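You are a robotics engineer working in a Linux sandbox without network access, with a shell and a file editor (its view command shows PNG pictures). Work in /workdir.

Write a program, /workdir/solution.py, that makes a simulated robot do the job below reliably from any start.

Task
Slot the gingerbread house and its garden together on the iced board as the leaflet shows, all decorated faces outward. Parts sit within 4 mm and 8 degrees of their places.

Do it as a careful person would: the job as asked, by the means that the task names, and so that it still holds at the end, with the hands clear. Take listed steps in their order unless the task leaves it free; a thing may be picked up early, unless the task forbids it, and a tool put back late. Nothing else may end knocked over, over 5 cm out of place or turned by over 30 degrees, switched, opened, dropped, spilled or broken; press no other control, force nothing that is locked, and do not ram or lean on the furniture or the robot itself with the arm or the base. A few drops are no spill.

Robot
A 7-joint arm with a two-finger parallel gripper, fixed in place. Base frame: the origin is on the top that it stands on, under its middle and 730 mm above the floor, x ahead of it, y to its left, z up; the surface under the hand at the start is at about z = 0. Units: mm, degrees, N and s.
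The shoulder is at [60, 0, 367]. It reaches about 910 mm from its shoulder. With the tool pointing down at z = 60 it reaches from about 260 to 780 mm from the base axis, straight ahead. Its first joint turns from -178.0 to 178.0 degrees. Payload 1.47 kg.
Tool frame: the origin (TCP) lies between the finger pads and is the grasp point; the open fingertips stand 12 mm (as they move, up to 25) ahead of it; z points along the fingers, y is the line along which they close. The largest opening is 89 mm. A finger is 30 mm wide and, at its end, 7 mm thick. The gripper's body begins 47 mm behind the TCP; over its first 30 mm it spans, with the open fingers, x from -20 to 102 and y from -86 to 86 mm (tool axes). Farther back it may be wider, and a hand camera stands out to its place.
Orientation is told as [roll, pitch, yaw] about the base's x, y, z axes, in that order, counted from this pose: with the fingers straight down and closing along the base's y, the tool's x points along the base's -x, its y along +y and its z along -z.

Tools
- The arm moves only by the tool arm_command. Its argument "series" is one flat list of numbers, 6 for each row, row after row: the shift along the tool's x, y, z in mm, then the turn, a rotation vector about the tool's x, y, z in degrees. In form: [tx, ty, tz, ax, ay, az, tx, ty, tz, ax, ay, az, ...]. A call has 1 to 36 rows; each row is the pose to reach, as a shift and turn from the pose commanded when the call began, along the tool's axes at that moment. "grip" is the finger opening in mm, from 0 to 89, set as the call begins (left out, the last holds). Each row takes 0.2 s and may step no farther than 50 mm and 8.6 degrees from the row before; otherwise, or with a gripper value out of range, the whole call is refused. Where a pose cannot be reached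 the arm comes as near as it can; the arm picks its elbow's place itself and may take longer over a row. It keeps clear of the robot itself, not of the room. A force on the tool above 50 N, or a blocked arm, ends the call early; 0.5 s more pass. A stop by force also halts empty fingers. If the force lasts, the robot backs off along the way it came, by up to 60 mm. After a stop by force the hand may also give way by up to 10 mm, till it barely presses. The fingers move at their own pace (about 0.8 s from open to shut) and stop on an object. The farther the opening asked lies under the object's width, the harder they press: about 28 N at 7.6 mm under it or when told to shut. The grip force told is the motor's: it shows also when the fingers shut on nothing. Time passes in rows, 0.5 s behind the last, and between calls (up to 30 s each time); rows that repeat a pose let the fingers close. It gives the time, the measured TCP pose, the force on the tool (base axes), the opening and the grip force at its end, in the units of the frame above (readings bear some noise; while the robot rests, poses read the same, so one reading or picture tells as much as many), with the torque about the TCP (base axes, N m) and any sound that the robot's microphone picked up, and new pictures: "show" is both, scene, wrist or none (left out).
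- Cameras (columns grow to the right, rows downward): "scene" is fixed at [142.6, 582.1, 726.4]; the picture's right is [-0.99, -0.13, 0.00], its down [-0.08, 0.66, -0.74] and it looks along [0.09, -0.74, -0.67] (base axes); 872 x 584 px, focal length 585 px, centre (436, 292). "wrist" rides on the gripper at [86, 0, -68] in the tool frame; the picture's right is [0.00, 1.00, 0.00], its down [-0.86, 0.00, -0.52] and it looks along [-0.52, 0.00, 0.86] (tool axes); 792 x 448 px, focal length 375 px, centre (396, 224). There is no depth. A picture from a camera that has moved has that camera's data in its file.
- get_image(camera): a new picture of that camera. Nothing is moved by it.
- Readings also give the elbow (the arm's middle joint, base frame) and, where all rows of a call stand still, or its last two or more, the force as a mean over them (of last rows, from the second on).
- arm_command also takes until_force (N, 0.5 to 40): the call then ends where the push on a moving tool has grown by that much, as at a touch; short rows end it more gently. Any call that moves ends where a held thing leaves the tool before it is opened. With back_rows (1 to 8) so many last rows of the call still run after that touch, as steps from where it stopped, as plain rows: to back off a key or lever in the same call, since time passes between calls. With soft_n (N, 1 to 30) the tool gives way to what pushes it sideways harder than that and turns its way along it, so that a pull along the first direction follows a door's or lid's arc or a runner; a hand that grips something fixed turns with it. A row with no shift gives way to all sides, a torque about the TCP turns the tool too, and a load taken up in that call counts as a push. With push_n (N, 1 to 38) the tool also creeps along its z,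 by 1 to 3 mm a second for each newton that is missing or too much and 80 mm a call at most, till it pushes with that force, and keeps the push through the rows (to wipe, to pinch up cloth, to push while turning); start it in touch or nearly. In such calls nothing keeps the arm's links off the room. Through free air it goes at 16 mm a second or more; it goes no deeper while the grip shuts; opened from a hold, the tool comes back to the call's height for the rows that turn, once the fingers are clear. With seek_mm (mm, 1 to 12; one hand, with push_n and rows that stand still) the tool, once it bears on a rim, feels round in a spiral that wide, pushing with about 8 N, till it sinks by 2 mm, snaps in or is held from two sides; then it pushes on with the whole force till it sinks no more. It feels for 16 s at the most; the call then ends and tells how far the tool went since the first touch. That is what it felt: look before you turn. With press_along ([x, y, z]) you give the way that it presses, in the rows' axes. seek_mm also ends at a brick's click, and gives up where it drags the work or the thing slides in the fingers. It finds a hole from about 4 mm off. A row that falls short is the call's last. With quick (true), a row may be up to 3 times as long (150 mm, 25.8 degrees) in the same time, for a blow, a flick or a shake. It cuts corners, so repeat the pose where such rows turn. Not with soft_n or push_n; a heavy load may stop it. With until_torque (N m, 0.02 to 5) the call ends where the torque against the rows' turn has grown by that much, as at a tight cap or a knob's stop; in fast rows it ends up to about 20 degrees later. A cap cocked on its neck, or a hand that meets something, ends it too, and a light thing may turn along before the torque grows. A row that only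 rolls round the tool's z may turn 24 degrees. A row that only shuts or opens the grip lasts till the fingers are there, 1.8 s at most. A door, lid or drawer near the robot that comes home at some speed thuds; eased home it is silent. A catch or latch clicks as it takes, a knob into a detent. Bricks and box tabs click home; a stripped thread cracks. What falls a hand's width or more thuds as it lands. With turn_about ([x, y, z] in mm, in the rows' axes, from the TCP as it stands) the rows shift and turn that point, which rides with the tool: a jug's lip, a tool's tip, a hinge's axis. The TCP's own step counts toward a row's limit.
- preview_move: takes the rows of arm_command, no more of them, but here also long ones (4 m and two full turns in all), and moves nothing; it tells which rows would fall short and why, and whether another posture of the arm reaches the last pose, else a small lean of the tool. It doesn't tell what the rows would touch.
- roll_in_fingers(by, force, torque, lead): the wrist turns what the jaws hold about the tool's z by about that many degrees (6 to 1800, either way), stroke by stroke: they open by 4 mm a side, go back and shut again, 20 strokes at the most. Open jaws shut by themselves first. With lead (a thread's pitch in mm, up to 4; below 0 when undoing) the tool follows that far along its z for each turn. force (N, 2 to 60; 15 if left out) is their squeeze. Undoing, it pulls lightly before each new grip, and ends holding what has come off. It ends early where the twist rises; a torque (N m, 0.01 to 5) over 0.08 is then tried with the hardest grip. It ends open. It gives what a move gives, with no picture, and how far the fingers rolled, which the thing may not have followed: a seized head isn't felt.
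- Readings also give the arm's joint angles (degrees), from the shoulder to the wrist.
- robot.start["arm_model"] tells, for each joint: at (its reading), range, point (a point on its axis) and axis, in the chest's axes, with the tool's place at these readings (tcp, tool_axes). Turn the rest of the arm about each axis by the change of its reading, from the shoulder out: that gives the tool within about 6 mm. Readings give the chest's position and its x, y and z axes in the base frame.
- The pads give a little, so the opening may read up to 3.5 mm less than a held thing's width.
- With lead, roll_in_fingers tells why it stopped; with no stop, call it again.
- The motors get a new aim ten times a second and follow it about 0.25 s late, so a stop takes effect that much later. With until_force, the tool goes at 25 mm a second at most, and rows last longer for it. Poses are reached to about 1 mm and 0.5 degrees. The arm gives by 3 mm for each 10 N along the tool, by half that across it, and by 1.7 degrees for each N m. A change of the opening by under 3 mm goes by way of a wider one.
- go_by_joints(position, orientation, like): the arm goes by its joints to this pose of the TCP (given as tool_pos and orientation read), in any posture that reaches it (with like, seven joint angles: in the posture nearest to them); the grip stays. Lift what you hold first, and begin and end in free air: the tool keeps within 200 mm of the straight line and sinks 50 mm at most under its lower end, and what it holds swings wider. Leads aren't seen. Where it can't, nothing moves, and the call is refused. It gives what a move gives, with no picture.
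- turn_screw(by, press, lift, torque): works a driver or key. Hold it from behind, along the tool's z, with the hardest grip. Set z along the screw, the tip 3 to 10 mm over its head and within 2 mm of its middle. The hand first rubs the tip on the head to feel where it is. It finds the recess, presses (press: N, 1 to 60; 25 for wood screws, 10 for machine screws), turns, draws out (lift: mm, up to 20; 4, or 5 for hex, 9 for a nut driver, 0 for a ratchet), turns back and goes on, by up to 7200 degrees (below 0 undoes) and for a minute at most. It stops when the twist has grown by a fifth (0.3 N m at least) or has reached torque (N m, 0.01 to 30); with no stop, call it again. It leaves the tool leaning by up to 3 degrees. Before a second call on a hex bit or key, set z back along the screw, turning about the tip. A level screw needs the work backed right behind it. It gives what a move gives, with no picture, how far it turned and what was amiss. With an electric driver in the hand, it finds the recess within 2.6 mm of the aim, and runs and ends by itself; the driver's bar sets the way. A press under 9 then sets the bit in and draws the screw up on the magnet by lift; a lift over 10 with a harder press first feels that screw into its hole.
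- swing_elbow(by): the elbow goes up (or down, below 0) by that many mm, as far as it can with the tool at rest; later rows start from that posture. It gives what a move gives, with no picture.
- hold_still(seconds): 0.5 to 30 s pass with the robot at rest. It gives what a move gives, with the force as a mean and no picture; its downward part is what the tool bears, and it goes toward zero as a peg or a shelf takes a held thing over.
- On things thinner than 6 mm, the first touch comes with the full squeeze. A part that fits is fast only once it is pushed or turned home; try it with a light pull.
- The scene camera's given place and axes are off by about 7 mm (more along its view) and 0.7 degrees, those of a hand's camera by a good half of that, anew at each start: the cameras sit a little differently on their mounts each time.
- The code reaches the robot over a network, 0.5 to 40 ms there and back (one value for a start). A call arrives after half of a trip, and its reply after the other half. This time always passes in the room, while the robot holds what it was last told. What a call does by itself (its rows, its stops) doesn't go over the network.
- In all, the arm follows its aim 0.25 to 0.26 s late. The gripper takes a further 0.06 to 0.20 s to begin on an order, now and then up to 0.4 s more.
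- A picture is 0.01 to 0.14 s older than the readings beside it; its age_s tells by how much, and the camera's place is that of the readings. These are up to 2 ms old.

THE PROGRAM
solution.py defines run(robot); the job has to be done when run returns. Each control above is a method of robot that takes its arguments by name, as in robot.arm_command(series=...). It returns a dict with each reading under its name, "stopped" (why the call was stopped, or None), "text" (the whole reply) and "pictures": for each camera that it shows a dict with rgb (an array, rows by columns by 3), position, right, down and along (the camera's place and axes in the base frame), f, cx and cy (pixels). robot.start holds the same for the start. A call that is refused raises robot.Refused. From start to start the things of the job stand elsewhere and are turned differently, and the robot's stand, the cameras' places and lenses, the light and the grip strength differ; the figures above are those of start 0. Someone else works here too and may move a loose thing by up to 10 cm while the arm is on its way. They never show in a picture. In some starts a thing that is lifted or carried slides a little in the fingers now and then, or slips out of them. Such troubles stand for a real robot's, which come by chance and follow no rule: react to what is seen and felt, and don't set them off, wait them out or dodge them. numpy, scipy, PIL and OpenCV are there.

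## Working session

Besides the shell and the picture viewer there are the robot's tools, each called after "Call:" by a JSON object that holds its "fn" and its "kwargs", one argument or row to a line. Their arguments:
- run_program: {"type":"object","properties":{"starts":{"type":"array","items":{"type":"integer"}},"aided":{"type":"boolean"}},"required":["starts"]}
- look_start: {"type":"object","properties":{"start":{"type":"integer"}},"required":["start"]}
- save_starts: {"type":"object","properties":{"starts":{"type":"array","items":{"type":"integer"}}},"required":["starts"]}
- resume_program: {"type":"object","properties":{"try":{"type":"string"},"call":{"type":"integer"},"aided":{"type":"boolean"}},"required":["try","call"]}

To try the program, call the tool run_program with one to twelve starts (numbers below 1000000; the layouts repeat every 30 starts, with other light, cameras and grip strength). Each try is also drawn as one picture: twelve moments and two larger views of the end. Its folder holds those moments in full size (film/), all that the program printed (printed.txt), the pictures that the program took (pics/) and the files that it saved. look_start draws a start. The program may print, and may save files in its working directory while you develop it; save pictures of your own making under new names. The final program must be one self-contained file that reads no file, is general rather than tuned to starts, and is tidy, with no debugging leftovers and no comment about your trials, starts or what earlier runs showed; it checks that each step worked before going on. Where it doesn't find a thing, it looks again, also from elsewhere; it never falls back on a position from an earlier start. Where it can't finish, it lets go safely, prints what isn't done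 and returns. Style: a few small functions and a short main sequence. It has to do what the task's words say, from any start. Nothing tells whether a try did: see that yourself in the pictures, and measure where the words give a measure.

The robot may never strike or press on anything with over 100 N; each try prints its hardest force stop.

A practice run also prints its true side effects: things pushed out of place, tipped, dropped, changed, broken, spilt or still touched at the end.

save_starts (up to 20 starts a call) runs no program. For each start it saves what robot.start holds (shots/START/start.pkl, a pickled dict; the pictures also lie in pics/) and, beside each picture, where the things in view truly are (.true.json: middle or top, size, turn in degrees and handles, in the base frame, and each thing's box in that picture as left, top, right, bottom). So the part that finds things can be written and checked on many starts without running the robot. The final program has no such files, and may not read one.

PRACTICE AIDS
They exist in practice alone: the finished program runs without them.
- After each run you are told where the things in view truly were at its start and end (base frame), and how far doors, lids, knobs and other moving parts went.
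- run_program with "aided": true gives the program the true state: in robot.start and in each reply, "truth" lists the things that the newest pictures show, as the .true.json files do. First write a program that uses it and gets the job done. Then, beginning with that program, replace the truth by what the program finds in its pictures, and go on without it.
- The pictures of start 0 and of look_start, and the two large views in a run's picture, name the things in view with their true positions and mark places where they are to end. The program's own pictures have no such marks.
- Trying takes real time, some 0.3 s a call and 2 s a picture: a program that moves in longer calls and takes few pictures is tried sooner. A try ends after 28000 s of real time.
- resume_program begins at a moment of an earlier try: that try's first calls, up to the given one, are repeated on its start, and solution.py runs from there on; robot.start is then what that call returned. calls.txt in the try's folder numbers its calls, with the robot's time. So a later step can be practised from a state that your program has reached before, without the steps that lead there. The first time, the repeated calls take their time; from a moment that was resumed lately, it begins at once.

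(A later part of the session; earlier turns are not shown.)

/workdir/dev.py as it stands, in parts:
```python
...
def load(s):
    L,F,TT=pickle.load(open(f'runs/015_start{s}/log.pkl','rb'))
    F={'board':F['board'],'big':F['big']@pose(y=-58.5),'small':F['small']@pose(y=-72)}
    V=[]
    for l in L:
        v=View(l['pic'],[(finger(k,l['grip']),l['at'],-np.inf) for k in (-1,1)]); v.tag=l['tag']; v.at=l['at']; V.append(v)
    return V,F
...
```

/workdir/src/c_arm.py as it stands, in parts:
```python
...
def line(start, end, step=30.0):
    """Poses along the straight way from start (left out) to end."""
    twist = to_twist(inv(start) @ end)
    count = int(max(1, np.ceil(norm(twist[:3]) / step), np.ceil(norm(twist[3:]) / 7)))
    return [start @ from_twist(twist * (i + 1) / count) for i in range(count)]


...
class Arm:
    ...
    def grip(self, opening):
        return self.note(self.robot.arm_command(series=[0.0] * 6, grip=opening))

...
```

```bash
cd /workdir && cat src/c_arm.py src/d_plan.py src/e_task.py src/z_dev.py src/x_grip.py
```

```text
# ---------------------------------------------------------------- the arm

SHOULDER = np.array([60.0, 0.0, 367.0])
FINGERS_DOWN = pose(pitch=180)
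WRIST, FINGERTIP = 247.0, 25.0     # behind and ahead of the TCP
RING = 330.0                       # the wrist's radius while the arm swings or the hand turns
OPEN, PINCH = 15.0, 7.2            # just under a biscuit's thickness, as a harder squeeze breaks it


def tool_pose(reply):
    return pose(*reply["tool_pos"], *reply["orientation"]) @ FINGERS_DOWN


def to_polar(tool):
    """The wrist's azimuth, radius and height, and the tool's lean, roll and yaw against that azimuth."""
    wrist = apply(tool, [0, 0, -WRIST]) - SHOULDER * [1, 1, 0]
    lean, roll, yaw = Rotation.from_matrix((tool @ FINGERS_DOWN)[:3, :3]).as_euler("yxz", degrees=True)
    return np.array([heading(wrist), norm(wrist[:2]), wrist[2], lean, roll, (yaw - heading(wrist)) % 360])


def from_polar(azimuth, radius, height, lean=0.0, roll=0.0, yaw=180.0):
    """At yaw 180 the camera is on the outside, and the last joint in the middle of its range."""
    return (pose(*SHOULDER[:2], yaw=azimuth) @ pose(radius, 0, height, roll=roll, yaw=yaw)
            @ pose(pitch=lean) @ FINGERS_DOWN @ pose(z=WRIST))


def raised(tool, height):
    """The pose lifted till the TCP is at that height, or as far as the arm reaches."""
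    _, radius, wrist_height = to_polar(tool)[:3]
    ceiling = SHOULDER[2] + np.sqrt(max(705 ** 2 - radius ** 2, 0))
    return shifted(tool, [0, 0, max(0, min(height - tool[2, 3], ceiling - wrist_height))])


def line(start, end, step=30.0):
    """Poses along the straight way from start (left out) to end."""
    twist = to_twist(inv(start) @ end)
    count = int(max(1, np.ceil(norm(twist[:3]) / step), np.ceil(norm(twist[3:]) / 7)))
    return [start @ from_twist(twist * (i + 1) / count) for i in range(count)]


def arc(start, end):
    """Poses from one polar form (left out) to another."""
    rough = [from_polar(*form) for form in np.linspace(start, end, 11)]
    count = 10 * max(max(norm(t[:3]) / 42, norm(t[3:]) / 7.5)
                     for t in (to_twist(inv(a) @ b) for a, b in zip(rough, rough[1:])))
    return [from_polar(*form) for form in np.linspace(start, end, int(count) + 2)[1:]]


class Arm:
    def __init__(self, robot):
        self.robot = robot
        self.load = None    # the solid in the fingers and its pose in the tool frame
        self.note(robot.start)

    def note(self, reply):
        self.reply, self.at = reply, tool_pose(reply)
        return reply

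    def follow(self, path, **options):
        """Runs along the poses; tells whether it got through without a stop."""
        for first in range(0, len(path), 36):
            rows = [to_twist(inv(self.at) @ p) for p in path[first:first + 36]]
            if self.note(self.robot.arm_command(series=np.ravel(rows).tolist(), **options))["stopped"]:
                return False
        return True

    def move(self, target, step=30.0, **options):
        return self.follow(line(self.at, target, step) + [target], **options)

    def settle(self, target):
        """Takes out what a move has left of its error."""
        for _ in range(3):
            error = to_twist(inv(self.at) @ target)
            if norm(error[:3]) < 0.35 and norm(error[3:]) < 0.25:
                break
            self.move(target)

    def travel(self, target, height):
        """Up to that height, around the base and down to the target."""
        up, over = raised(self.at, height), raised(target, height)
        start, end = to_polar(up), to_polar(over)
        path = line(self.at, up)
        if abs(end[0] - start[0]) > 30 or abs(end[5] - start[5]) > 40:
            inner = [to_polar(raised(from_polar(form[0], RING, *form[2:]), height)) for form in (start, end)]
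            path += arc(start, inner[0]) + arc(*inner)
            start = inner[1]
            if self.load is None:
                self.follow(path)
                if abs(self.reply["joint angles"][2]) > 8:
                    self.swing_to(self.at)
                path = []
        return self.follow(path + arc(start, end) + line(over, target) + [target])

    def swing_to(self, target):
        """By the joints, which also brings the elbow back on top after it has wandered."""
        azimuth, *_, yaw = to_polar(target)
        angles = Rotation.from_matrix((target @ FINGERS_DOWN)[:3, :3]).as_euler("xyz", degrees=True)
        try:
            self.note(self.robot.go_by_joints(position=target[:3, 3].tolist(), orientation=angles.tolist(),
                                              like=[azimuth, 0, 0, 120, 0, 60, 180 - yaw]))
        except self.robot.Refused:
            self.follow(arc(to_polar(self.at), to_polar(target)))

    def grip(self, opening):
        return self.note(self.robot.arm_command(series=[0.0] * 6, grip=opening))

    def look(self):
        self.note(self.robot.arm_command(series=[0.0] * 6, show="wrist"))
        hand = [(finger(side, self.reply["grip_width"]), self.at, -np.inf) for side in (-1, 1)]
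        if self.load:
            hand.append((self.load[0], self.at @ self.load[1], -np.inf))
        return View(self.reply["pictures"]["wrist"], hand)


# ---------------------------------------------------------------- choosing a grasp

CRUISE = 310.0
# The hand as boxes in the tool frame: x from, x to, half its y, z from, z to.
HAND = np.array([(-15, 15, 14, -18, 25), (-11, 11, 21, -18, 15), (-10, 10, 32, -47, -18), (-10, 10, 45, -47, -27),
                 (-10, 10, 60, -60, -33), (-20, 20, 55, -77, -47), (-37, 37, 55, -160, -77),
                 (-62, 105, 20, -120, -82), (65, 105, 45, -100, -47), (-48, 48, 48, -290, -160)], float)
PLINTH = slab(145, 178, 60, 110, 10).points + [-7, 68, 0]


def clearance(tool, points):
    """The gap between the hand and the nearest of the points."""
    x, y, z = apply(inv(tool), points).T[:, :, None]
    gaps = np.array([np.maximum(HAND[:, 0] - x, x - HAND[:, 1]), abs(y) - HAND[:, 2],
                     np.maximum(HAND[:, 3] - z, z - HAND[:, 4])])
    return (norm(np.maximum(gaps, 0), axis=0) + np.minimum(gaps.max(axis=0), 0)).min()


def ease(tool):
    """How far a pose lies inside the arm's reach, roughly in mm."""
    _, radius, height, _, _, yaw = to_polar(tool)
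    return min((radius - 195) / 2, (710 - np.hypot(radius, min(height - SHOULDER[2], 0) or
                                                   height + 110 - SHOULDER[2])) / 2, 170 - abs(yaw - 180))


def grasps(part):
    """Tool poses in the part's frame, each with what it costs."""
    for side in (0, 180):
        for lean in range(-50, 51, 5):
            camera_low = max(0, lean * (1 if side else -1) - 10)
            yield (pose(z=part.height - part.depth, pitch=lean) @ pose(z=FINGERTIP, yaw=side) @ FINGERS_DOWN,
                   0.1 * abs(lean) + 0.3 * camera_low)


def side_grasps():
    """A roof is taken by its overhang, where no finger comes between it and the house."""
    yield pose(68, 0, 45, pitch=27) @ pose(z=FINGERTIP) @ FINGERS_DOWN, 0


def plan(part, stand, seats, options, parts):
    """The grasp and the seat that leave the most room at both ends, and that room."""
    others = np.vstack([PLINTH] + [apply(p.stand.place @ p.seat, p.solid.points[::2])
                                   for p in parts if p is not part and p.stand])
    best = None
    for grasp, cost in options:
        for seat in seats:
            tools = part.stand.place @ part.seat @ grasp, stand.place @ seat @ grasp
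            room = min(15, *map(ease, tools))
            if best is None or room - cost > best[0]:
                room = min(room, *(3 * clearance(tool, others) for tool in tools))
                if best is None or room - cost > best[0]:
                    best = room - cost, grasp, seat, room
    return best[1:]


# ---------------------------------------------------------------- the job

class Trouble(Exception):
    """A step did not work."""


def overview(stand, yaw=180):
    """A pose from which the wrist camera takes in a whole stand."""
    offset = stand.place[:2, 3] - SHOULDER[:2]
    lean = np.clip((norm(offset) - 400) / 12, 0, 25) if yaw == 180 else 10
    radius = norm(offset) + (38 - 9 * lean) * (yaw == 180)
    return from_polar(heading(offset), np.clip(radius, 225, 640), 540, lean, 0, yaw)


class Builder:
    def __init__(self, robot):
        self.arm = Arm(robot)
        self.stands, self.parts = make_kit()
        self.board = self.stands[0]
        self.eyes = Eyes(self.stands, self.parts)

    def survey(self):
        """Finds the board and the racks, and calibrates the wrist camera on them."""
        arm, views = self.arm, []
        arm.move(raised(arm.at, 400))
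        for azimuth in np.array([-66, -22, 22, 66]) * (1 if arm.at[1, 3] < 0 else -1):
            arm.swing_to(from_polar(azimuth, 248, 647, lean=33))
            views.append(arm.look())
        for stand in self.stands:
            self.eyes.search(views, stand)
        arm.grip(OPEN)
        for stand in sorted(self.stands, key=lambda s: norm(s.place[:2, 3] - arm.at[:2, 3])):
            for yaw in (90, 180, 270) if stand is self.board else (180,):
                arm.travel(overview(stand, yaw), CRUISE)
                views.append(arm.look())
        self.eyes.fit(views, self.stands, (14, 7, 3, 2.5), calibrate=True)
        log("survey", to_twist(self.eyes.mount), [self.eyes.agreement(views[4:], s) for s in self.stands])

    def sight(self, stand):
        """Corrects a stand's place from one picture; tells whether it was there."""
        view, before = self.arm.look(), stand.place
        self.eyes.fit([view], [stand], (6, 3, 2.5))
        share = self.eyes.agreement([view], stand)
        log("  sight", stand.name, share, to_twist(inv(before) @ stand.place)[[0, 1, 5]])
        if share < 0.55:
            stand.place = before
            return None
        return view

    def find_again(self, stand):
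        views = []
        for yaw in (180, 90, 270):
            self.arm.travel(overview(stand, yaw), CRUISE)
            views.append(self.arm.look())
            before = stand.place
            self.eyes.search(views, stand)
            self.eyes.fit(views, [stand], (3, 2.5))
            log("  find again", stand.name, self.eyes.agreement(views, stand), to_twist(inv(before) @ stand.place)[[0, 1, 5]])
            if self.eyes.agreement(views, stand) > 0.65:
                return
            stand.place = before
        raise Trouble(f"the {stand.name} is not to be found")

    def pinch(self):
        """Closes just enough to hold a biscuit; the fingers move in steps, so it may take several goes."""
        for attempt in range(12):
            reply = self.arm.grip(PINCH)
            log("  pinch", reply["grip_width"], reply["grip_force"])
            if reply["grip_force"] >= 2.8:
                return
            self.arm.grip(12 + 0.37 * attempt)
        raise Trouble("the fingers get no hold")

    def pick(self, part, grasp):
        arm, stand = self.arm, part.stand
        arm.travel(shifted(stand.place @ part.seat @ grasp, [0, 0, 100]), CRUISE)
        if not self.sight(stand):
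            self.find_again(stand)
            return self.pick(part, grasp)
        target = stand.place @ part.seat @ grasp
        arm.move(shifted(target, [0, 0, 70]))
        if not arm.move(target, 5, until_force=3):
            raise Trouble(f"the fingers met something above the {part.name}")
        arm.settle(target)
        self.pinch()
        grasp = inv(stand.place @ part.seat) @ arm.at
        log("  grasp", to_twist(inv(target) @ arm.at))
        part.stand, arm.load = None, (part.solid, inv(grasp))
        arm.move(shifted(arm.at, [0, 0, 16]), 4)
        arm.move(shifted(arm.at, [0, 0, 84]), 20)
        arm.look()
        log("  lifted", arm.reply["grip_width"], arm.reply["grip_force"], arm.reply["stopped"])
        return grasp

    def insert(self, part, stand, seat, grasp):
        arm = self.arm
        way = seat[:3, 1] * -1 if abs(seat[2, 1]) > 0.1 else np.array([0, 0, 1.0])
        travel = part.travel if stand is self.board else 12

        def tool(gap, aside=(0, 0, 0)):
            return stand.place @ pose(*(way * gap + aside)) @ seat @ grasp

        arm.travel(raised(tool(travel + 12), CRUISE), CRUISE)
        if not self.sight(stand):
            self.find_again(stand)
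            arm.travel(raised(tool(travel + 12), CRUISE), CRUISE)
        arm.move(shifted(tool(travel + 12), [0, 0, 40]), 25)
        self.sight(stand)
        log("  carried", arm.reply["grip_width"], arm.reply["grip_force"])
        arm.move(tool(travel + 12), 5, until_force=3)
        arm.move(tool(travel + 3), 5, until_force=3)
        arm.settle(tool(travel + 3))
        arm.move(tool(-2), 1.5, until_force=2.5)
        miss = (inv(stand.place) @ (arm.at - tool(0)))[:3, 3]
        log("  insert", miss, arm.reply["contact_force"], arm.reply["stopped"])
        if miss @ way > 2.5:
            arm.look()
            raise Trouble(f"the {part.name} does not go in")
        arm.grip(OPEN)
        part.stand, part.seat, arm.load = stand, seat, None
        if way[2] < 0.9:
            arm.move(arm.at @ pose(z=-55), 5, until_force=3)
        arm.move(shifted(arm.at, [0, 0, 40]), 10)
        arm.move(shifted(arm.at, [0, 0, 60]))
        view = self.sight(stand)
        if view:
            log("  placed", self.eyes.agreement([view], stand, [(part.solid, stand.place @ seat, stand.top)]))

    def transfer(self, part, stand, seats, options):
        grasp, seat, room = plan(part, stand, seats, options, self.parts)
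        log(part.name, "room", room, "lean", to_polar(grasp)[3])
        self.insert(part, stand, seat, self.pick(part, grasp))

    def fit_in(self, part):
        options = grasps(part)
        if part.outline is ROOF:
            turn = pose(yaw=0 if part.goal[1, 0] > 0 else 180)
            if turn[0, 0] < 0:
                self.transfer(part, part.stand, [pose(0, 19.5, 6, yaw=180)], options)
            options = [(turn @ grasp, cost) for grasp, cost in side_grasps()]
        self.transfer(part, self.board, [part.goal] + [part.goal @ pose(yaw=180)] * part.two_faced, options)


def run(robot):
    builder = Builder(robot)
    try:
        builder.survey()
        for part in builder.parts:
            builder.fit_in(part)
    except Trouble as trouble:
        print("Not finished:", trouble)


import pickle, builtins
_LOG=[]; _LOOKS=[]; _B=[]
def _fmt(a):
    if isinstance(a,(float,np.floating)): return '%.2f'%a
    if isinstance(a,(list,tuple,np.ndarray)): return '['+' '.join(_fmt(b) for b in a)+']'
    return str(a)
def log(*a):
    _LOG.append('%6.1f #%d '%(_B[0].arm.reply['clock'],len(_LOOKS))+' '.join(map(_fmt,a)))
_init=Builder.__init__
def _i(self,robot): _init(self,robot); _B.append(self)
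Builder.__init__=_i
_look=Arm.look
def _l(self,*a,**k):
    v=_look(self,*a,**k); b=_B[0]
    _LOOKS.append(dict(at=self.at,grip=self.reply['grip_width'],q=self.reply['joint angles'],args=(a,k),pic={c:{k:x for k,x in p.items() if k!='rgb'} for c,p in self.reply['pictures'].items()},
        places=[s.place for s in b.stands],parts=[(b.stands.index(p.stand) if p.stand else None,p.seat) for p in b.parts],load=self.load and self.load[1],mount=b.eyes.mount,wood=b.eyes.wood,truth=self.reply.get('truth')))
    return v
Arm.look=_l
_note=Arm.note
def _n(self,reply):
    r=_note(self,reply)
    if _B:
        t=reply.get('text','')
        if 'heard' in t: log('  HEARD',t[t.index('heard'):][:80].replace('\n',' '))
        if 'reach' in t or 'short' in t: log('  SHORT',t[:230].replace('\n',' '))
        elif reply.get('stopped') and 'force on the tool changed' not in reply['stopped']: log('  STOP',reply['stopped'][:150])
    return r
Arm.note=_n
_run=run
def run(robot):
    try: _run(robot)
    finally:
        open('log.txt','w').write('\n'.join(_LOG)+'\n'); pickle.dump(_LOOKS,open('looks.pkl','wb'))
        print('clock',_B[0].arm.reply['clock'],'last:',_LOG[-1][:150] if _LOG else '')

def _run(robot):
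    b=Builder(robot); arm=b.arm; D=[]; r=arm.grip(0); log('shut',r['grip_force']); shut=r['grip_force']; arm.grip(89)
    b.survey(); rng=np.random.default_rng(int(abs(robot.start['joint angles'][0])*100))
    def trial(name,pre,ask):
        r0=arm.grip(pre); r1=arm.grip(ask); crash='crash' in r1['text'] or 'crash' in r0['text']
        D.append(dict(name=name,pre=pre,ask=ask,w0=r0['grip_width'],f0=r0['grip_force'],w=r1['grip_width'],f=r1['grip_force'],dt=r1['clock']-r0['clock'],t0=r0['clock'],crash=crash,shut=shut))
        return crash
    for k in range(40): trial('air',rng.uniform(8.5,14),rng.uniform(4,5.4))
    try:
      for idx in (2,3,5,6,1,0,4):
        part=b.parts[idx]; stand=part.stand
        g=plan(part,stand,[part.seat],grasps(part),b.parts)[0]
        arm.grip(OPEN)
        arm.travel(shifted(stand.place@part.seat@g,[0,0,100]),CRUISE); b.sight(stand)
        t=stand.place@part.seat@g
        if arm.move(t,5,until_force=4):
            arm.settle(t)
            while len(D)<340:
                pre=rng.uniform(8.6,13) if rng.random()<.6 else rng.uniform(13,30)
                if trial(part.name,pre,rng.uniform(4,min(6.6,pre-3.1))): break
        arm.grip(OPEN); arm.move(shifted(arm.at,[0,0,100]),10)
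        if len(D)>=340: break
    finally: pickle.dump(D,open('grip.pkl','wb')); log('n',len(D),'shut',shut)
```

```bash
cd /workdir && cat > g1.py <<'E'
import pickle, numpy as np
import matplotlib
E
python3 -c "import matplotlib" ; cat > g1.py <<'E'
import pickle, numpy as np, cv2
rows=[]
for s in (14,17,137,107):
    D=pickle.load(open(f'runs/018_start{s}/grip.pkl','rb'))
    air=[d for d in D if d['name']=='air']; E=[d for d in D if d['name']!='air']
    print(s,'shut',D[0]['shut'],len(E),'air w-ask',np.round(np.percentile([d['w']-d['ask'] for d in air],[0,25,50,75,100]),2),'air f',np.round(np.percentile([d['f'] for d in air],[0,50,100]),2))
    ims=[]
    im=np.full((420,1500,3),255,np.uint8)
    for d in E:
        f=d['f']/d['shut']
        col=(0,0,255) if d['crash'] else (0,0,0)
        cv2.circle(im,(int(20+(d['ask']-4)/2.7*460),int(400-f*330)),2+2*d['crash'],col,-1)
        cv2.circle(im,(int(520+(d['pre']-8.5)/22*460),int(400-f*330)),2+2*d['crash'],col,-1)
        c=(0,0,255) if f>0.85 else (0,160,0)
        cv2.circle(im,(int(1020+(d['w0']-8.5)/22*460),int(400-(d['ask']-4)/2.7*380)),3,c,-1)
    rows.append(im)
cv2.imwrite('v/g1.png',np.vstack(rows))
E
python3 g1.py
```

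```text
14 shut 15.9 300 air w-ask [-1.09 -0.48 -0.04  0.37  0.78] air f [0.   0.05 0.2 ]
17 shut 18.5 300 air w-ask [-1.31 -0.52 -0.09  0.42  0.95] air f [0.  0.  0.1]
137 shut 22.5 300 air w-ask [-1.39 -0.46 -0.04  0.4   1.18] air f [0.   0.05 0.2 ]
107 shut 21.5 300 air w-ask [-1.37 -0.64 -0.21  0.06  0.89] air f [0.  0.1 0.3]Traceback (most recent call last):
  File "<string>", line 1, in <module>
    import matplotlib
ModuleNotFoundError: No module named 'matplotlib'
```

View /workdir/v/g1.png

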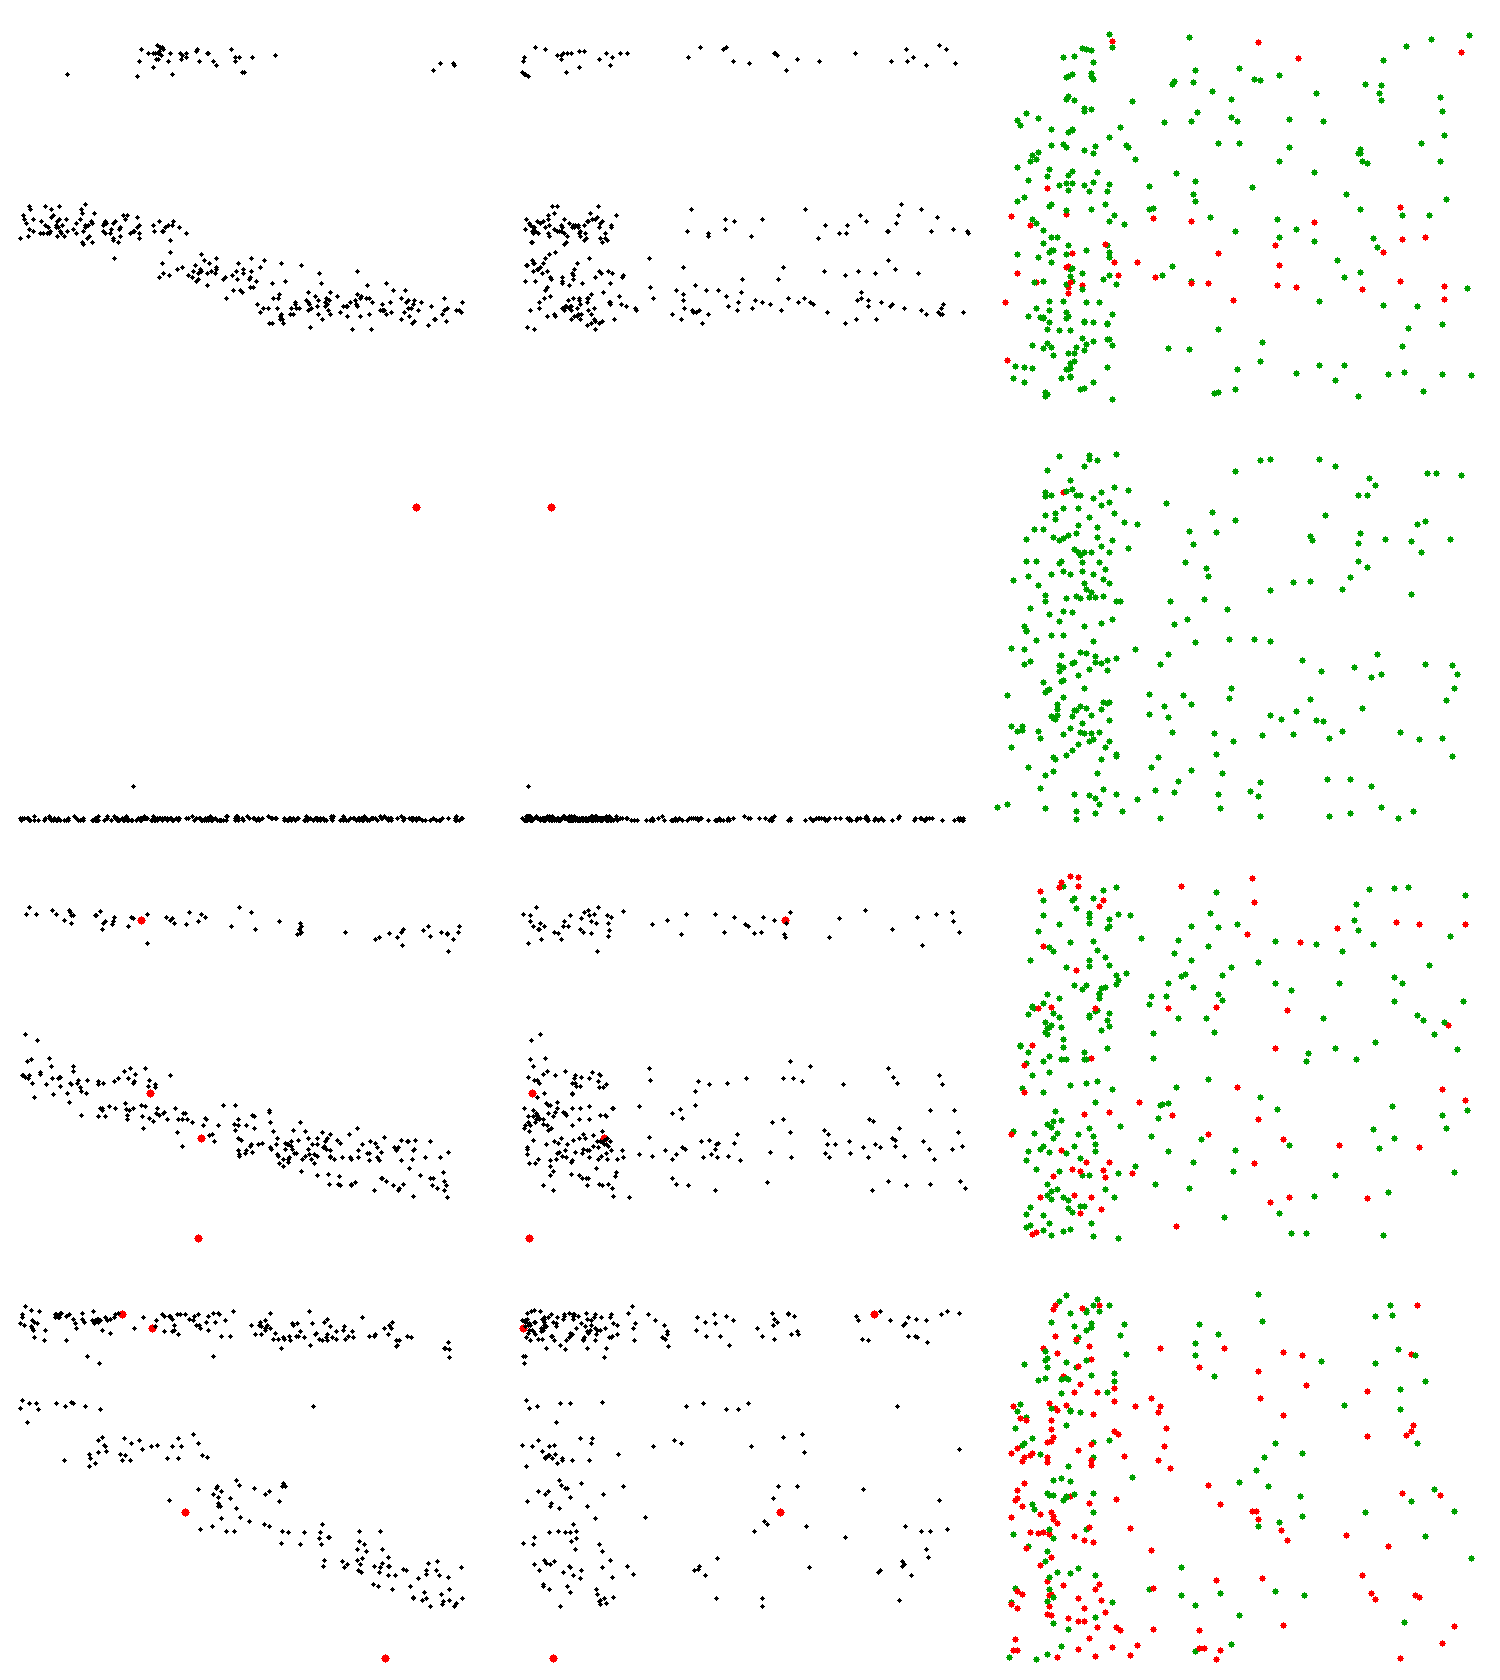

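```bash
cd /workdir && cat > g2.py <<'E'
import pickle, numpy as np, cv2
rows=[]
for s in (14,137,107):
    D=pickle.load(open(f'runs/018_start{s}/grip.pkl','rb'))
    E=[d for d in D if d['name']!='air']
    im=np.full((420,1500,3),255,np.uint8)
    names=sorted({d['name'] for d in E})
    for i,d in enumerate(E):
        f=d['f']/d['shut']
        col=(0,0,255) if d['crash'] else [(0,0,0),(200,0,0),(0,150,0),(200,0,200),(0,150,200),(150,150,0)][names.index(d['name'])]
        cv2.circle(im,(int(20+(d['w']-4)/4*460),int(400-f*330)),2+2*d['crash'],col,-1)
        cv2.circle(im,(int(520+i/300*960),int(400-f*330)),2+2*d['crash'],col,-1)
    for w in (4,5,6,7,8): cv2.line(im,(int(20+(w-4)/4*460),0),(int(20+(w-4)/4*460),420),(200,200,200))
    rows.append(im)
    print(s,[(n,sum(d['name']==n for d in E)) for n in names])
cv2.imwrite('v/g2.png',np.vstack(rows))
D=pickle.load(open(f'runs/018_start14/grip.pkl','rb'))
for d in D[20:110]: print(d['name'][:3],'pre %.2f w0 %.1f f0 %.1f ask %.2f w %.1f f %.1f dt %.2f'%(d['pre'],d['w0'],d['f0'],d['ask'],d['w'],d['f'],d['dt']))
E
python3 g2.py
```

```text
14 [('window gable', 300)]
137 [('door gable', 41), ('left roof', 13), ('right roof', 10), ('right wall', 206), ('window gable', 30)]
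107 [('door gable', 70), ('left roof', 1), ('right roof', 1), ('right wall', 226), ('window gable', 2)]
air pre 13.78 w0 13.4 f0 0.1 ask 4.15 w 3.4 f 0.0 dt 0.90
air pre 11.82 w0 12.1 f0 0.1 ask 5.34 w 4.3 f 0.1 dt 1.10
air pre 10.51 w0 10.3 f0 0.0 ask 5.17 w 4.5 f 0.1 dt 0.90
air pre 12.25 w0 12.0 f0 0.0 ask 4.55 w 4.1 f 0.1 dt 1.10
air pre 9.02 w0 10.0 f0 0.0 ask 5.01 w 4.7 f 0.0 dt 1.40
air pre 11.87 w0 11.9 f0 0.1 ask 5.18 w 4.9 f 0.0 dt 0.90
air pre 13.91 w0 13.3 f0 0.0 ask 5.31 w 4.7 f 0.0 dt 0.90
air pre 10.60 w0 10.8 f0 0.0 ask 5.30 w 5.6 f 0.0 dt 0.90
air pre 12.59 w0 12.8 f0 0.2 ask 5.25 w 5.6 f 0.0 dt 0.90
air pre 12.45 w0 12.6 f0 0.1 ask 5.04 w 5.0 f 0.1 dt 1.20
air pre 10.86 w0 11.2 f0 0.1 ask 4.93 w 5.2 f 0.0 dt 1.40
air pre 9.68 w0 9.9 f0 0.1 ask 4.85 w 4.3 f 0.0 dt 0.90
air pre 11.77 w0 11.4 f0 0.0 ask 4.94 w 4.4 f 0.1 dt 0.90
air pre 8.50 w0 9.3 f0 0.1 ask 4.09 w 3.0 f 0.1 dt 1.30
air pre 11.50 w0 11.3 f0 0.1 ask 5.26 w 4.8 f 0.0 dt 0.90
air pre 12.80 w0 12.7 f0 0.1 ask 5.15 w 5.4 f 0.1 dt 0.90
air pre 13.10 w0 13.1 f0 0.0 ask 4.08 w 4.7 f 0.2 dt 0.90
air pre 13.97 w0 13.4 f0 0.0 ask 4.98 w 5.6 f 0.1 dt 1.00
air pre 9.98 w0 9.2 f0 0.1 ask 4.37 w 4.8 f 0.1 dt 1.50
air pre 8.85 w0 9.1 f0 0.1 ask 4.03 w 4.0 f 0.0 dt 1.30
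win pre 9.12 w0 8.3 f0 0.0 ask 4.24 w 8.1 f 8.1 dt 1.10
win pre 12.74 w0 12.8 f0 0.1 ask 5.27 w 8.0 f 6.2 dt 1.40
win pre 10.50 w0 11.1 f0 0.1 ask 4.28 w 8.1 f 8.1 dt 0.90
win pre 28.76 w0 28.6 f0 0.2 ask 5.70 w 8.0 f 4.6 dt 1.10
win pre 17.07 w0 16.6 f0 0.0 ask 6.58 w 8.2 f 4.3 dt 1.10
win pre 10.96 w0 10.7 f0 0.0 ask 4.94 w 8.0 f 16.7 dt 0.90
win pre 21.23 w0 21.8 f0 0.1 ask 6.43 w 8.0 f 15.9 dt 1.30
win pre 15.99 w0 15.9 f0 0.1 ask 6.26 w 7.8 f 5.3 dt 0.90
win pre 10.73 w0 10.7 f0 0.1 ask 5.32 w 8.1 f 15.8 dt 1.10
win pre 26.75 w0 26.8 f0 0.0 ask 4.38 w 8.1 f 9.4 dt 1.10
win pre 10.22 w0 15.3 f0 0.9 ask 4.88 w 7.8 f 7.1 dt 0.70
win pre 26.96 w0 26.7 f0 0.0 ask 4.84 w 8.0 f 16.9 dt 1.10
win pre 24.82 w0 24.9 f0 0.0 ask 5.70 w 8.0 f 5.2 dt 1.10
win pre 18.22 w0 18.0 f0 0.0 ask 5.04 w 7.9 f 16.9 dt 1.10
win pre 9.45 w0 9.0 f0 0.2 ask 5.69 w 7.8 f 4.7 dt 1.30
win pre 26.50 w0 27.1 f0 0.1 ask 4.51 w 8.1 f 8.5 dt 1.10
win pre 14.69 w0 14.9 f0 0.0 ask 5.36 w 7.9 f 6.8 dt 1.60
win pre 10.29 w0 10.5 f0 0.0 ask 4.15 w 7.9 f 9.3 dt 0.90
win pre 24.84 w0 25.0 f0 0.0 ask 6.24 w 7.8 f 4.9 dt 1.10
win pre 18.75 w0 18.9 f0 0.1 ask 4.22 w 8.1 f 8.6 dt 1.40
win pre 26.47 w0 26.8 f0 0.0 ask 5.31 w 7.8 f 6.3 dt 1.50
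win pre 11.93 w0 12.0 f0 0.0 ask 5.75 w 7.6 f 4.1 dt 0.90
win pre 10.28 w0 9.6 f0 0.1 ask 4.84 w 8.1 f 8.1 dt 1.80
win pre 9.45 w0 9.9 f0 0.0 ask 5.64 w 8.1 f 4.4 dt 1.30
win pre 14.09 w0 13.9 f0 0.1 ask 6.12 w 7.9 f 4.3 dt 1.40
win pre 10.92 w0 10.8 f0 0.0 ask 5.90 w 8.2 f 4.5 dt 1.40
win pre 11.04 w0 10.6 f0 0.0 ask 4.70 w 7.9 f 8.4 dt 0.90
win pre 10.66 w0 10.7 f0 0.0 ask 5.80 w 7.8 f 4.5 dt 0.90
win pre 12.09 w0 11.9 f0 0.1 ask 6.06 w 8.0 f 3.4 dt 1.60
win pre 26.25 w0 25.9 f0 0.0 ask 5.05 w 8.0 f 16.3 dt 1.20
win pre 10.86 w0 11.0 f0 0.0 ask 5.62 w 8.3 f 4.4 dt 0.90
win pre 28.71 w0 28.6 f0 0.1 ask 6.15 w 7.9 f 4.1 dt 1.10
win pre 11.73 w0 12.0 f0 0.1 ask 6.40 w 7.9 f 3.6 dt 0.90
win pre 27.02 w0 26.8 f0 0.0 ask 5.14 w 8.2 f 16.3 dt 1.60
win pre 19.47 w0 19.9 f0 0.0 ask 6.54 w 8.1 f 16.2 dt 1.30
win pre 11.84 w0 11.6 f0 0.1 ask 4.55 w 7.7 f 6.8 dt 1.10
win pre 13.12 w0 12.9 f0 0.2 ask 4.61 w 8.4 f 8.9 dt 1.10
win pre 8.78 w0 9.5 f0 0.1 ask 4.58 w 7.8 f 8.2 dt 1.80
win pre 10.74 w0 11.0 f0 0.1 ask 5.92 w 8.2 f 4.5 dt 0.90
win pre 10.55 w0 10.8 f0 0.0 ask 6.30 w 8.1 f 4.4 dt 0.90
win pre 9.83 w0 9.4 f0 0.0 ask 6.00 w 7.8 f 4.0 dt 1.20
win pre 10.00 w0 9.9 f0 0.1 ask 5.05 w 7.8 f 5.8 dt 1.30
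win pre 13.01 w0 12.8 f0 0.1 ask 5.53 w 7.8 f 3.9 dt 1.00
win pre 16.25 w0 15.8 f0 0.0 ask 6.24 w 8.1 f 3.9 dt 0.90
win pre 11.34 w0 10.9 f0 0.0 ask 4.16 w 7.9 f 8.0 dt 1.40
win pre 22.08 w0 21.4 f0 0.1 ask 6.00 w 8.3 f 4.9 dt 1.20
win pre 12.21 w0 12.3 f0 0.1 ask 4.69 w 8.3 f 8.8 dt 0.90
win pre 12.28 w0 11.7 f0 0.0 ask 5.06 w 8.0 f 6.2 dt 1.50
win pre 12.65 w0 13.2 f0 0.1 ask 4.88 w 8.0 f 16.7 dt 1.10
win pre 12.82 w0 12.7 f0 0.1 ask 5.48 w 7.9 f 5.6 dt 1.00
win pre 15.78 w0 16.0 f0 0.1 ask 5.61 w 7.9 f 4.1 dt 0.90
win pre 11.28 w0 11.0 f0 0.1 ask 5.54 w 7.8 f 4.1 dt 0.90
win pre 10.97 w0 10.6 f0 0.0 ask 6.43 w 7.8 f 3.9 dt 0.90
win pre 8.91 w0 7.8 f0 0.1 ask 4.69 w 7.8 f 15.6 dt 0.90
win pre 18.38 w0 18.6 f0 0.1 ask 6.01 w 8.0 f 5.0 dt 0.90
win pre 11.09 w0 10.4 f0 0.1 ask 5.53 w 7.8 f 4.0 dt 0.90
win pre 12.12 w0 11.9 f0 0.0 ask 6.32 w 8.1 f 3.8 dt 0.90
win pre 26.20 w0 25.9 f0 0.0 ask 6.41 w 7.7 f 4.5 dt 0.90
win pre 9.59 w0 9.4 f0 0.0 ask 5.76 w 8.2 f 6.1 dt 1.20
win pre 18.92 w0 18.6 f0 0.0 ask 6.14 w 7.9 f 4.3 dt 1.10
win pre 28.63 w0 28.7 f0 0.1 ask 6.05 w 8.1 f 4.1 dt 1.10
win pre 24.67 w0 24.8 f0 0.1 ask 5.36 w 7.9 f 6.2 dt 1.60
win pre 11.09 w0 10.9 f0 0.0 ask 4.93 w 8.0 f 6.3 dt 0.90
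win pre 9.19 w0 8.9 f0 0.0 ask 4.59 w 8.0 f 8.3 dt 1.80
win pre 28.55 w0 28.8 f0 0.0 ask 4.81 w 8.3 f 17.1 dt 1.10
win pre 22.14 w0 21.7 f0 0.2 ask 4.19 w 7.8 f 9.2 dt 1.10
win pre 11.08 w0 10.9 f0 0.2 ask 4.88 w 8.2 f 6.0 dt 0.90
win pre 10.15 w0 9.8 f0 0.0 ask 5.59 w 8.0 f 4.1 dt 1.40
win pre 26.10 w0 26.1 f0 0.2 ask 4.18 w 7.9 f 8.1 dt 1.10
win pre 25.81 w0 25.7 f0 0.1 ask 6.18 w 8.0 f 4.7 dt 1.10
```

View /workdir/v/g2.png

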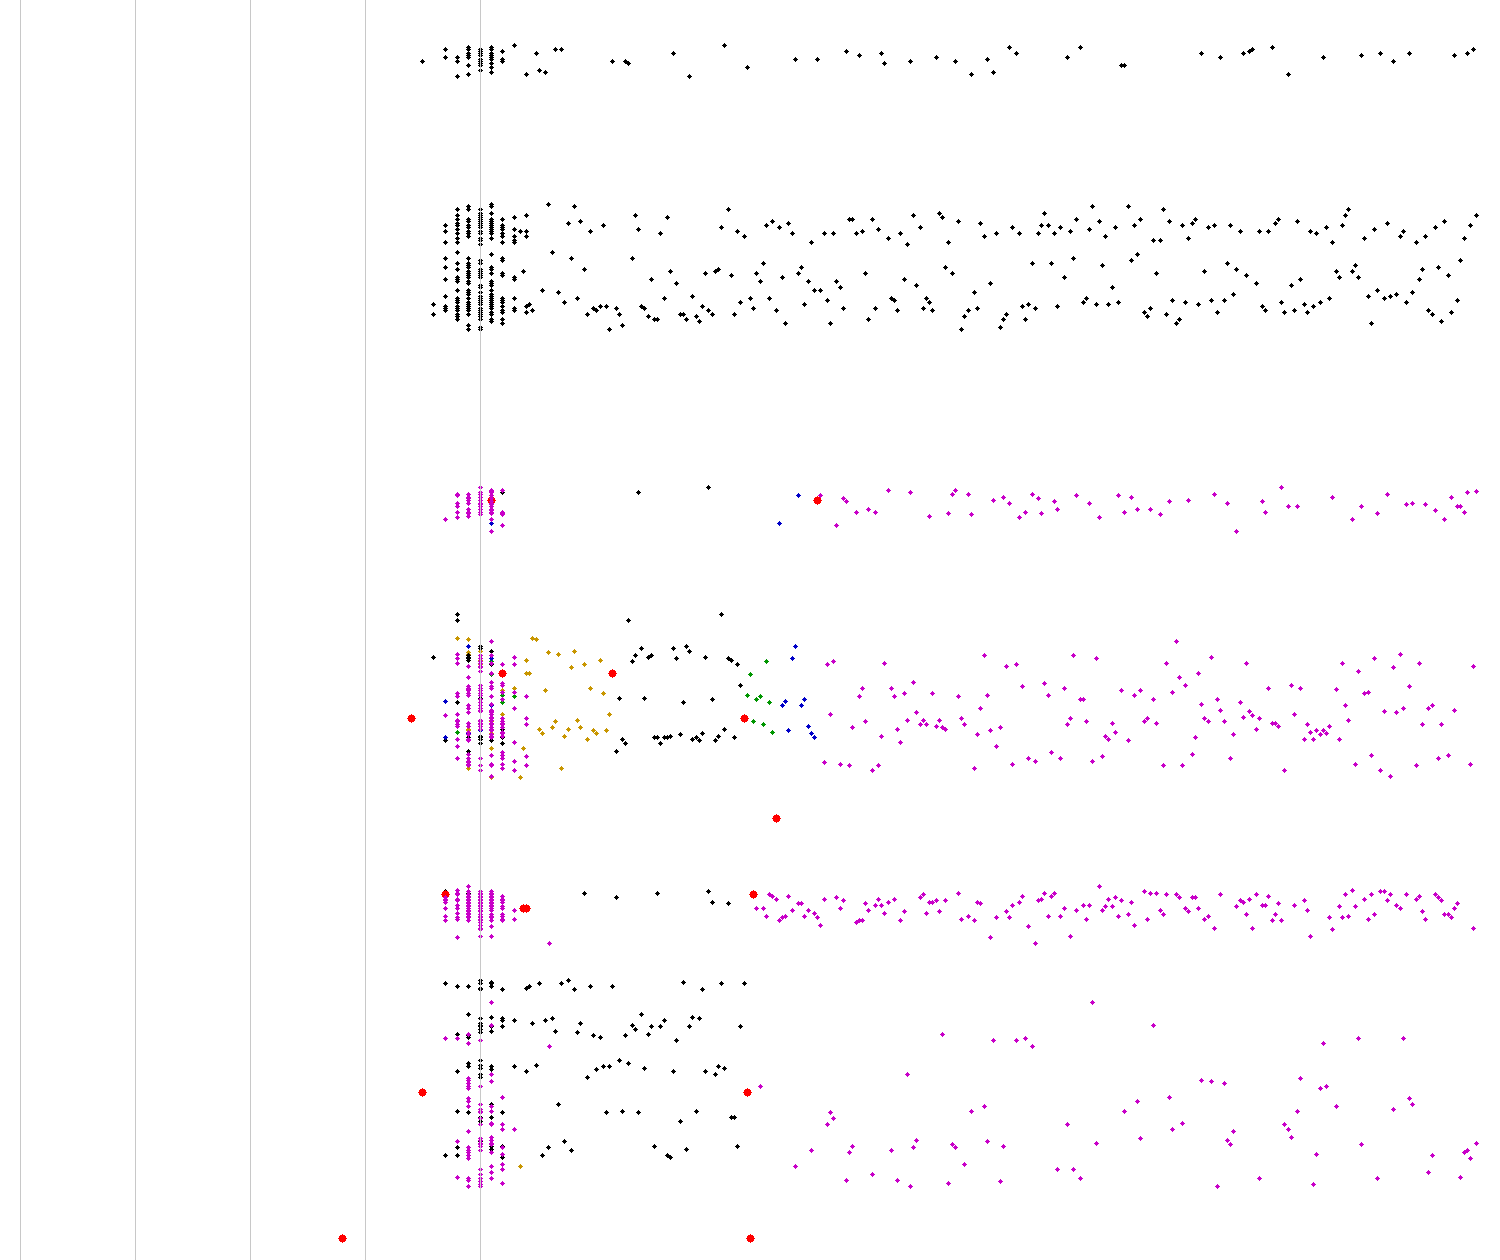

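```bash
cd /workdir && ls runs/018_start107 runs/018_start107/film runs/018_start107/pics | head -70; cat runs/018_start107/log.txt; cat runs/018_start107/printed.txt; cat runs/018_start17/log.txt
```

```text
runs/018_start107:
calls.txt
film
film.png
grip.pkl
log.txt
looks.pkl
pics
printed.txt
solution.py

runs/018_start107/film:
00_0s.png
01_52s.png
02_89s.png
03_125s.png
04_177s.png
05_245s.png
06_306s.png
07_425s.png
08_580s.png
09_715s.png
10_835s.png
11_946s.png

runs/018_start107/pics:
000_scene.json
000_scene.png
000_wrist.json
000_wrist.png
006_wrist.json
006_wrist.png
008_wrist.json
008_wrist.png
010_wrist.json
010_wrist.png
014_wrist.json
014_wrist.png
018_wrist.json
018_wrist.png
023_wrist.json
023_wrist.png
028_wrist.json
028_wrist.png
033_wrist.json
033_wrist.png
038_wrist.json
038_wrist.png
135_wrist.json
135_wrist.png
150_wrist.json
150_wrist.png
313_wrist.json
313_wrist.png
325_wrist.json
325_wrist.png
337_wrist.json
337_wrist.png
   1.9 #0 shut 21.50
  62.0 #9 survey [2.06 -0.36 3.56 0.10 0.05 -0.29] [0.94 0.88 0.93]
 152.1 #10   sight large rack 0.96 [0.30 0.26 0.03]
 164.1 #10   HEARD heard: crash
 172.0 #11   sight large rack 0.79 [-0.14 -0.00 -0.05]
 369.6 #11   HEARD heard: crash
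 377.6 #12   sight large rack 0.64 [0.04 -0.25 -0.04]
 388.2 #12   HEARD heard: crash stopped in row 1: the held thing left the tool; the commanded pose 
 388.2 #12   STOP stopped in row 1: the held thing left the tool; the commanded pose is now the measured one
 396.2 #13   sight large rack 0.62 [0.27 0.10 -0.05]
 407.2 #13   HEARD heard: crash
 415.5 #14   sight large rack 0.61 [0.01 0.46 0.09]
 946.2 #14 n 340 shut 21.50
clock 946.2 last:  946.2 #14 n 340 shut 21.50
   1.7 #0 shut 18.50
  61.9 #9 survey [2.97 2.01 4.62 0.03 0.32 0.16] [0.91 0.87 0.94]
 151.0 #10   sight large rack 0.87 [0.32 0.36 0.02]
 160.9 #10   HEARD heard: crash
 168.5 #11   sight large rack 0.06 [-1.39 -0.76 1.07]
 802.8 #11 n 340 shut 18.50
```

```bash
cd /workdir && python3 -c "
import cv2,numpy as np
a=[cv2.imread(f'runs/018_start107/pics/{n}_wrist.png') for n in ('135','150','313','337')]
a=[cv2.convertScaleAbs(x,alpha=1.3) for x in a]
cv2.imwrite('v/b1.png',np.vstack([np.hstack(a[:2]),np.hstack(a[2:])]))
"; ls runs/018_start17/pics | tail -4
```

```text
135_wrist.json
135_wrist.png
148_wrist.json
148_wrist.png
```

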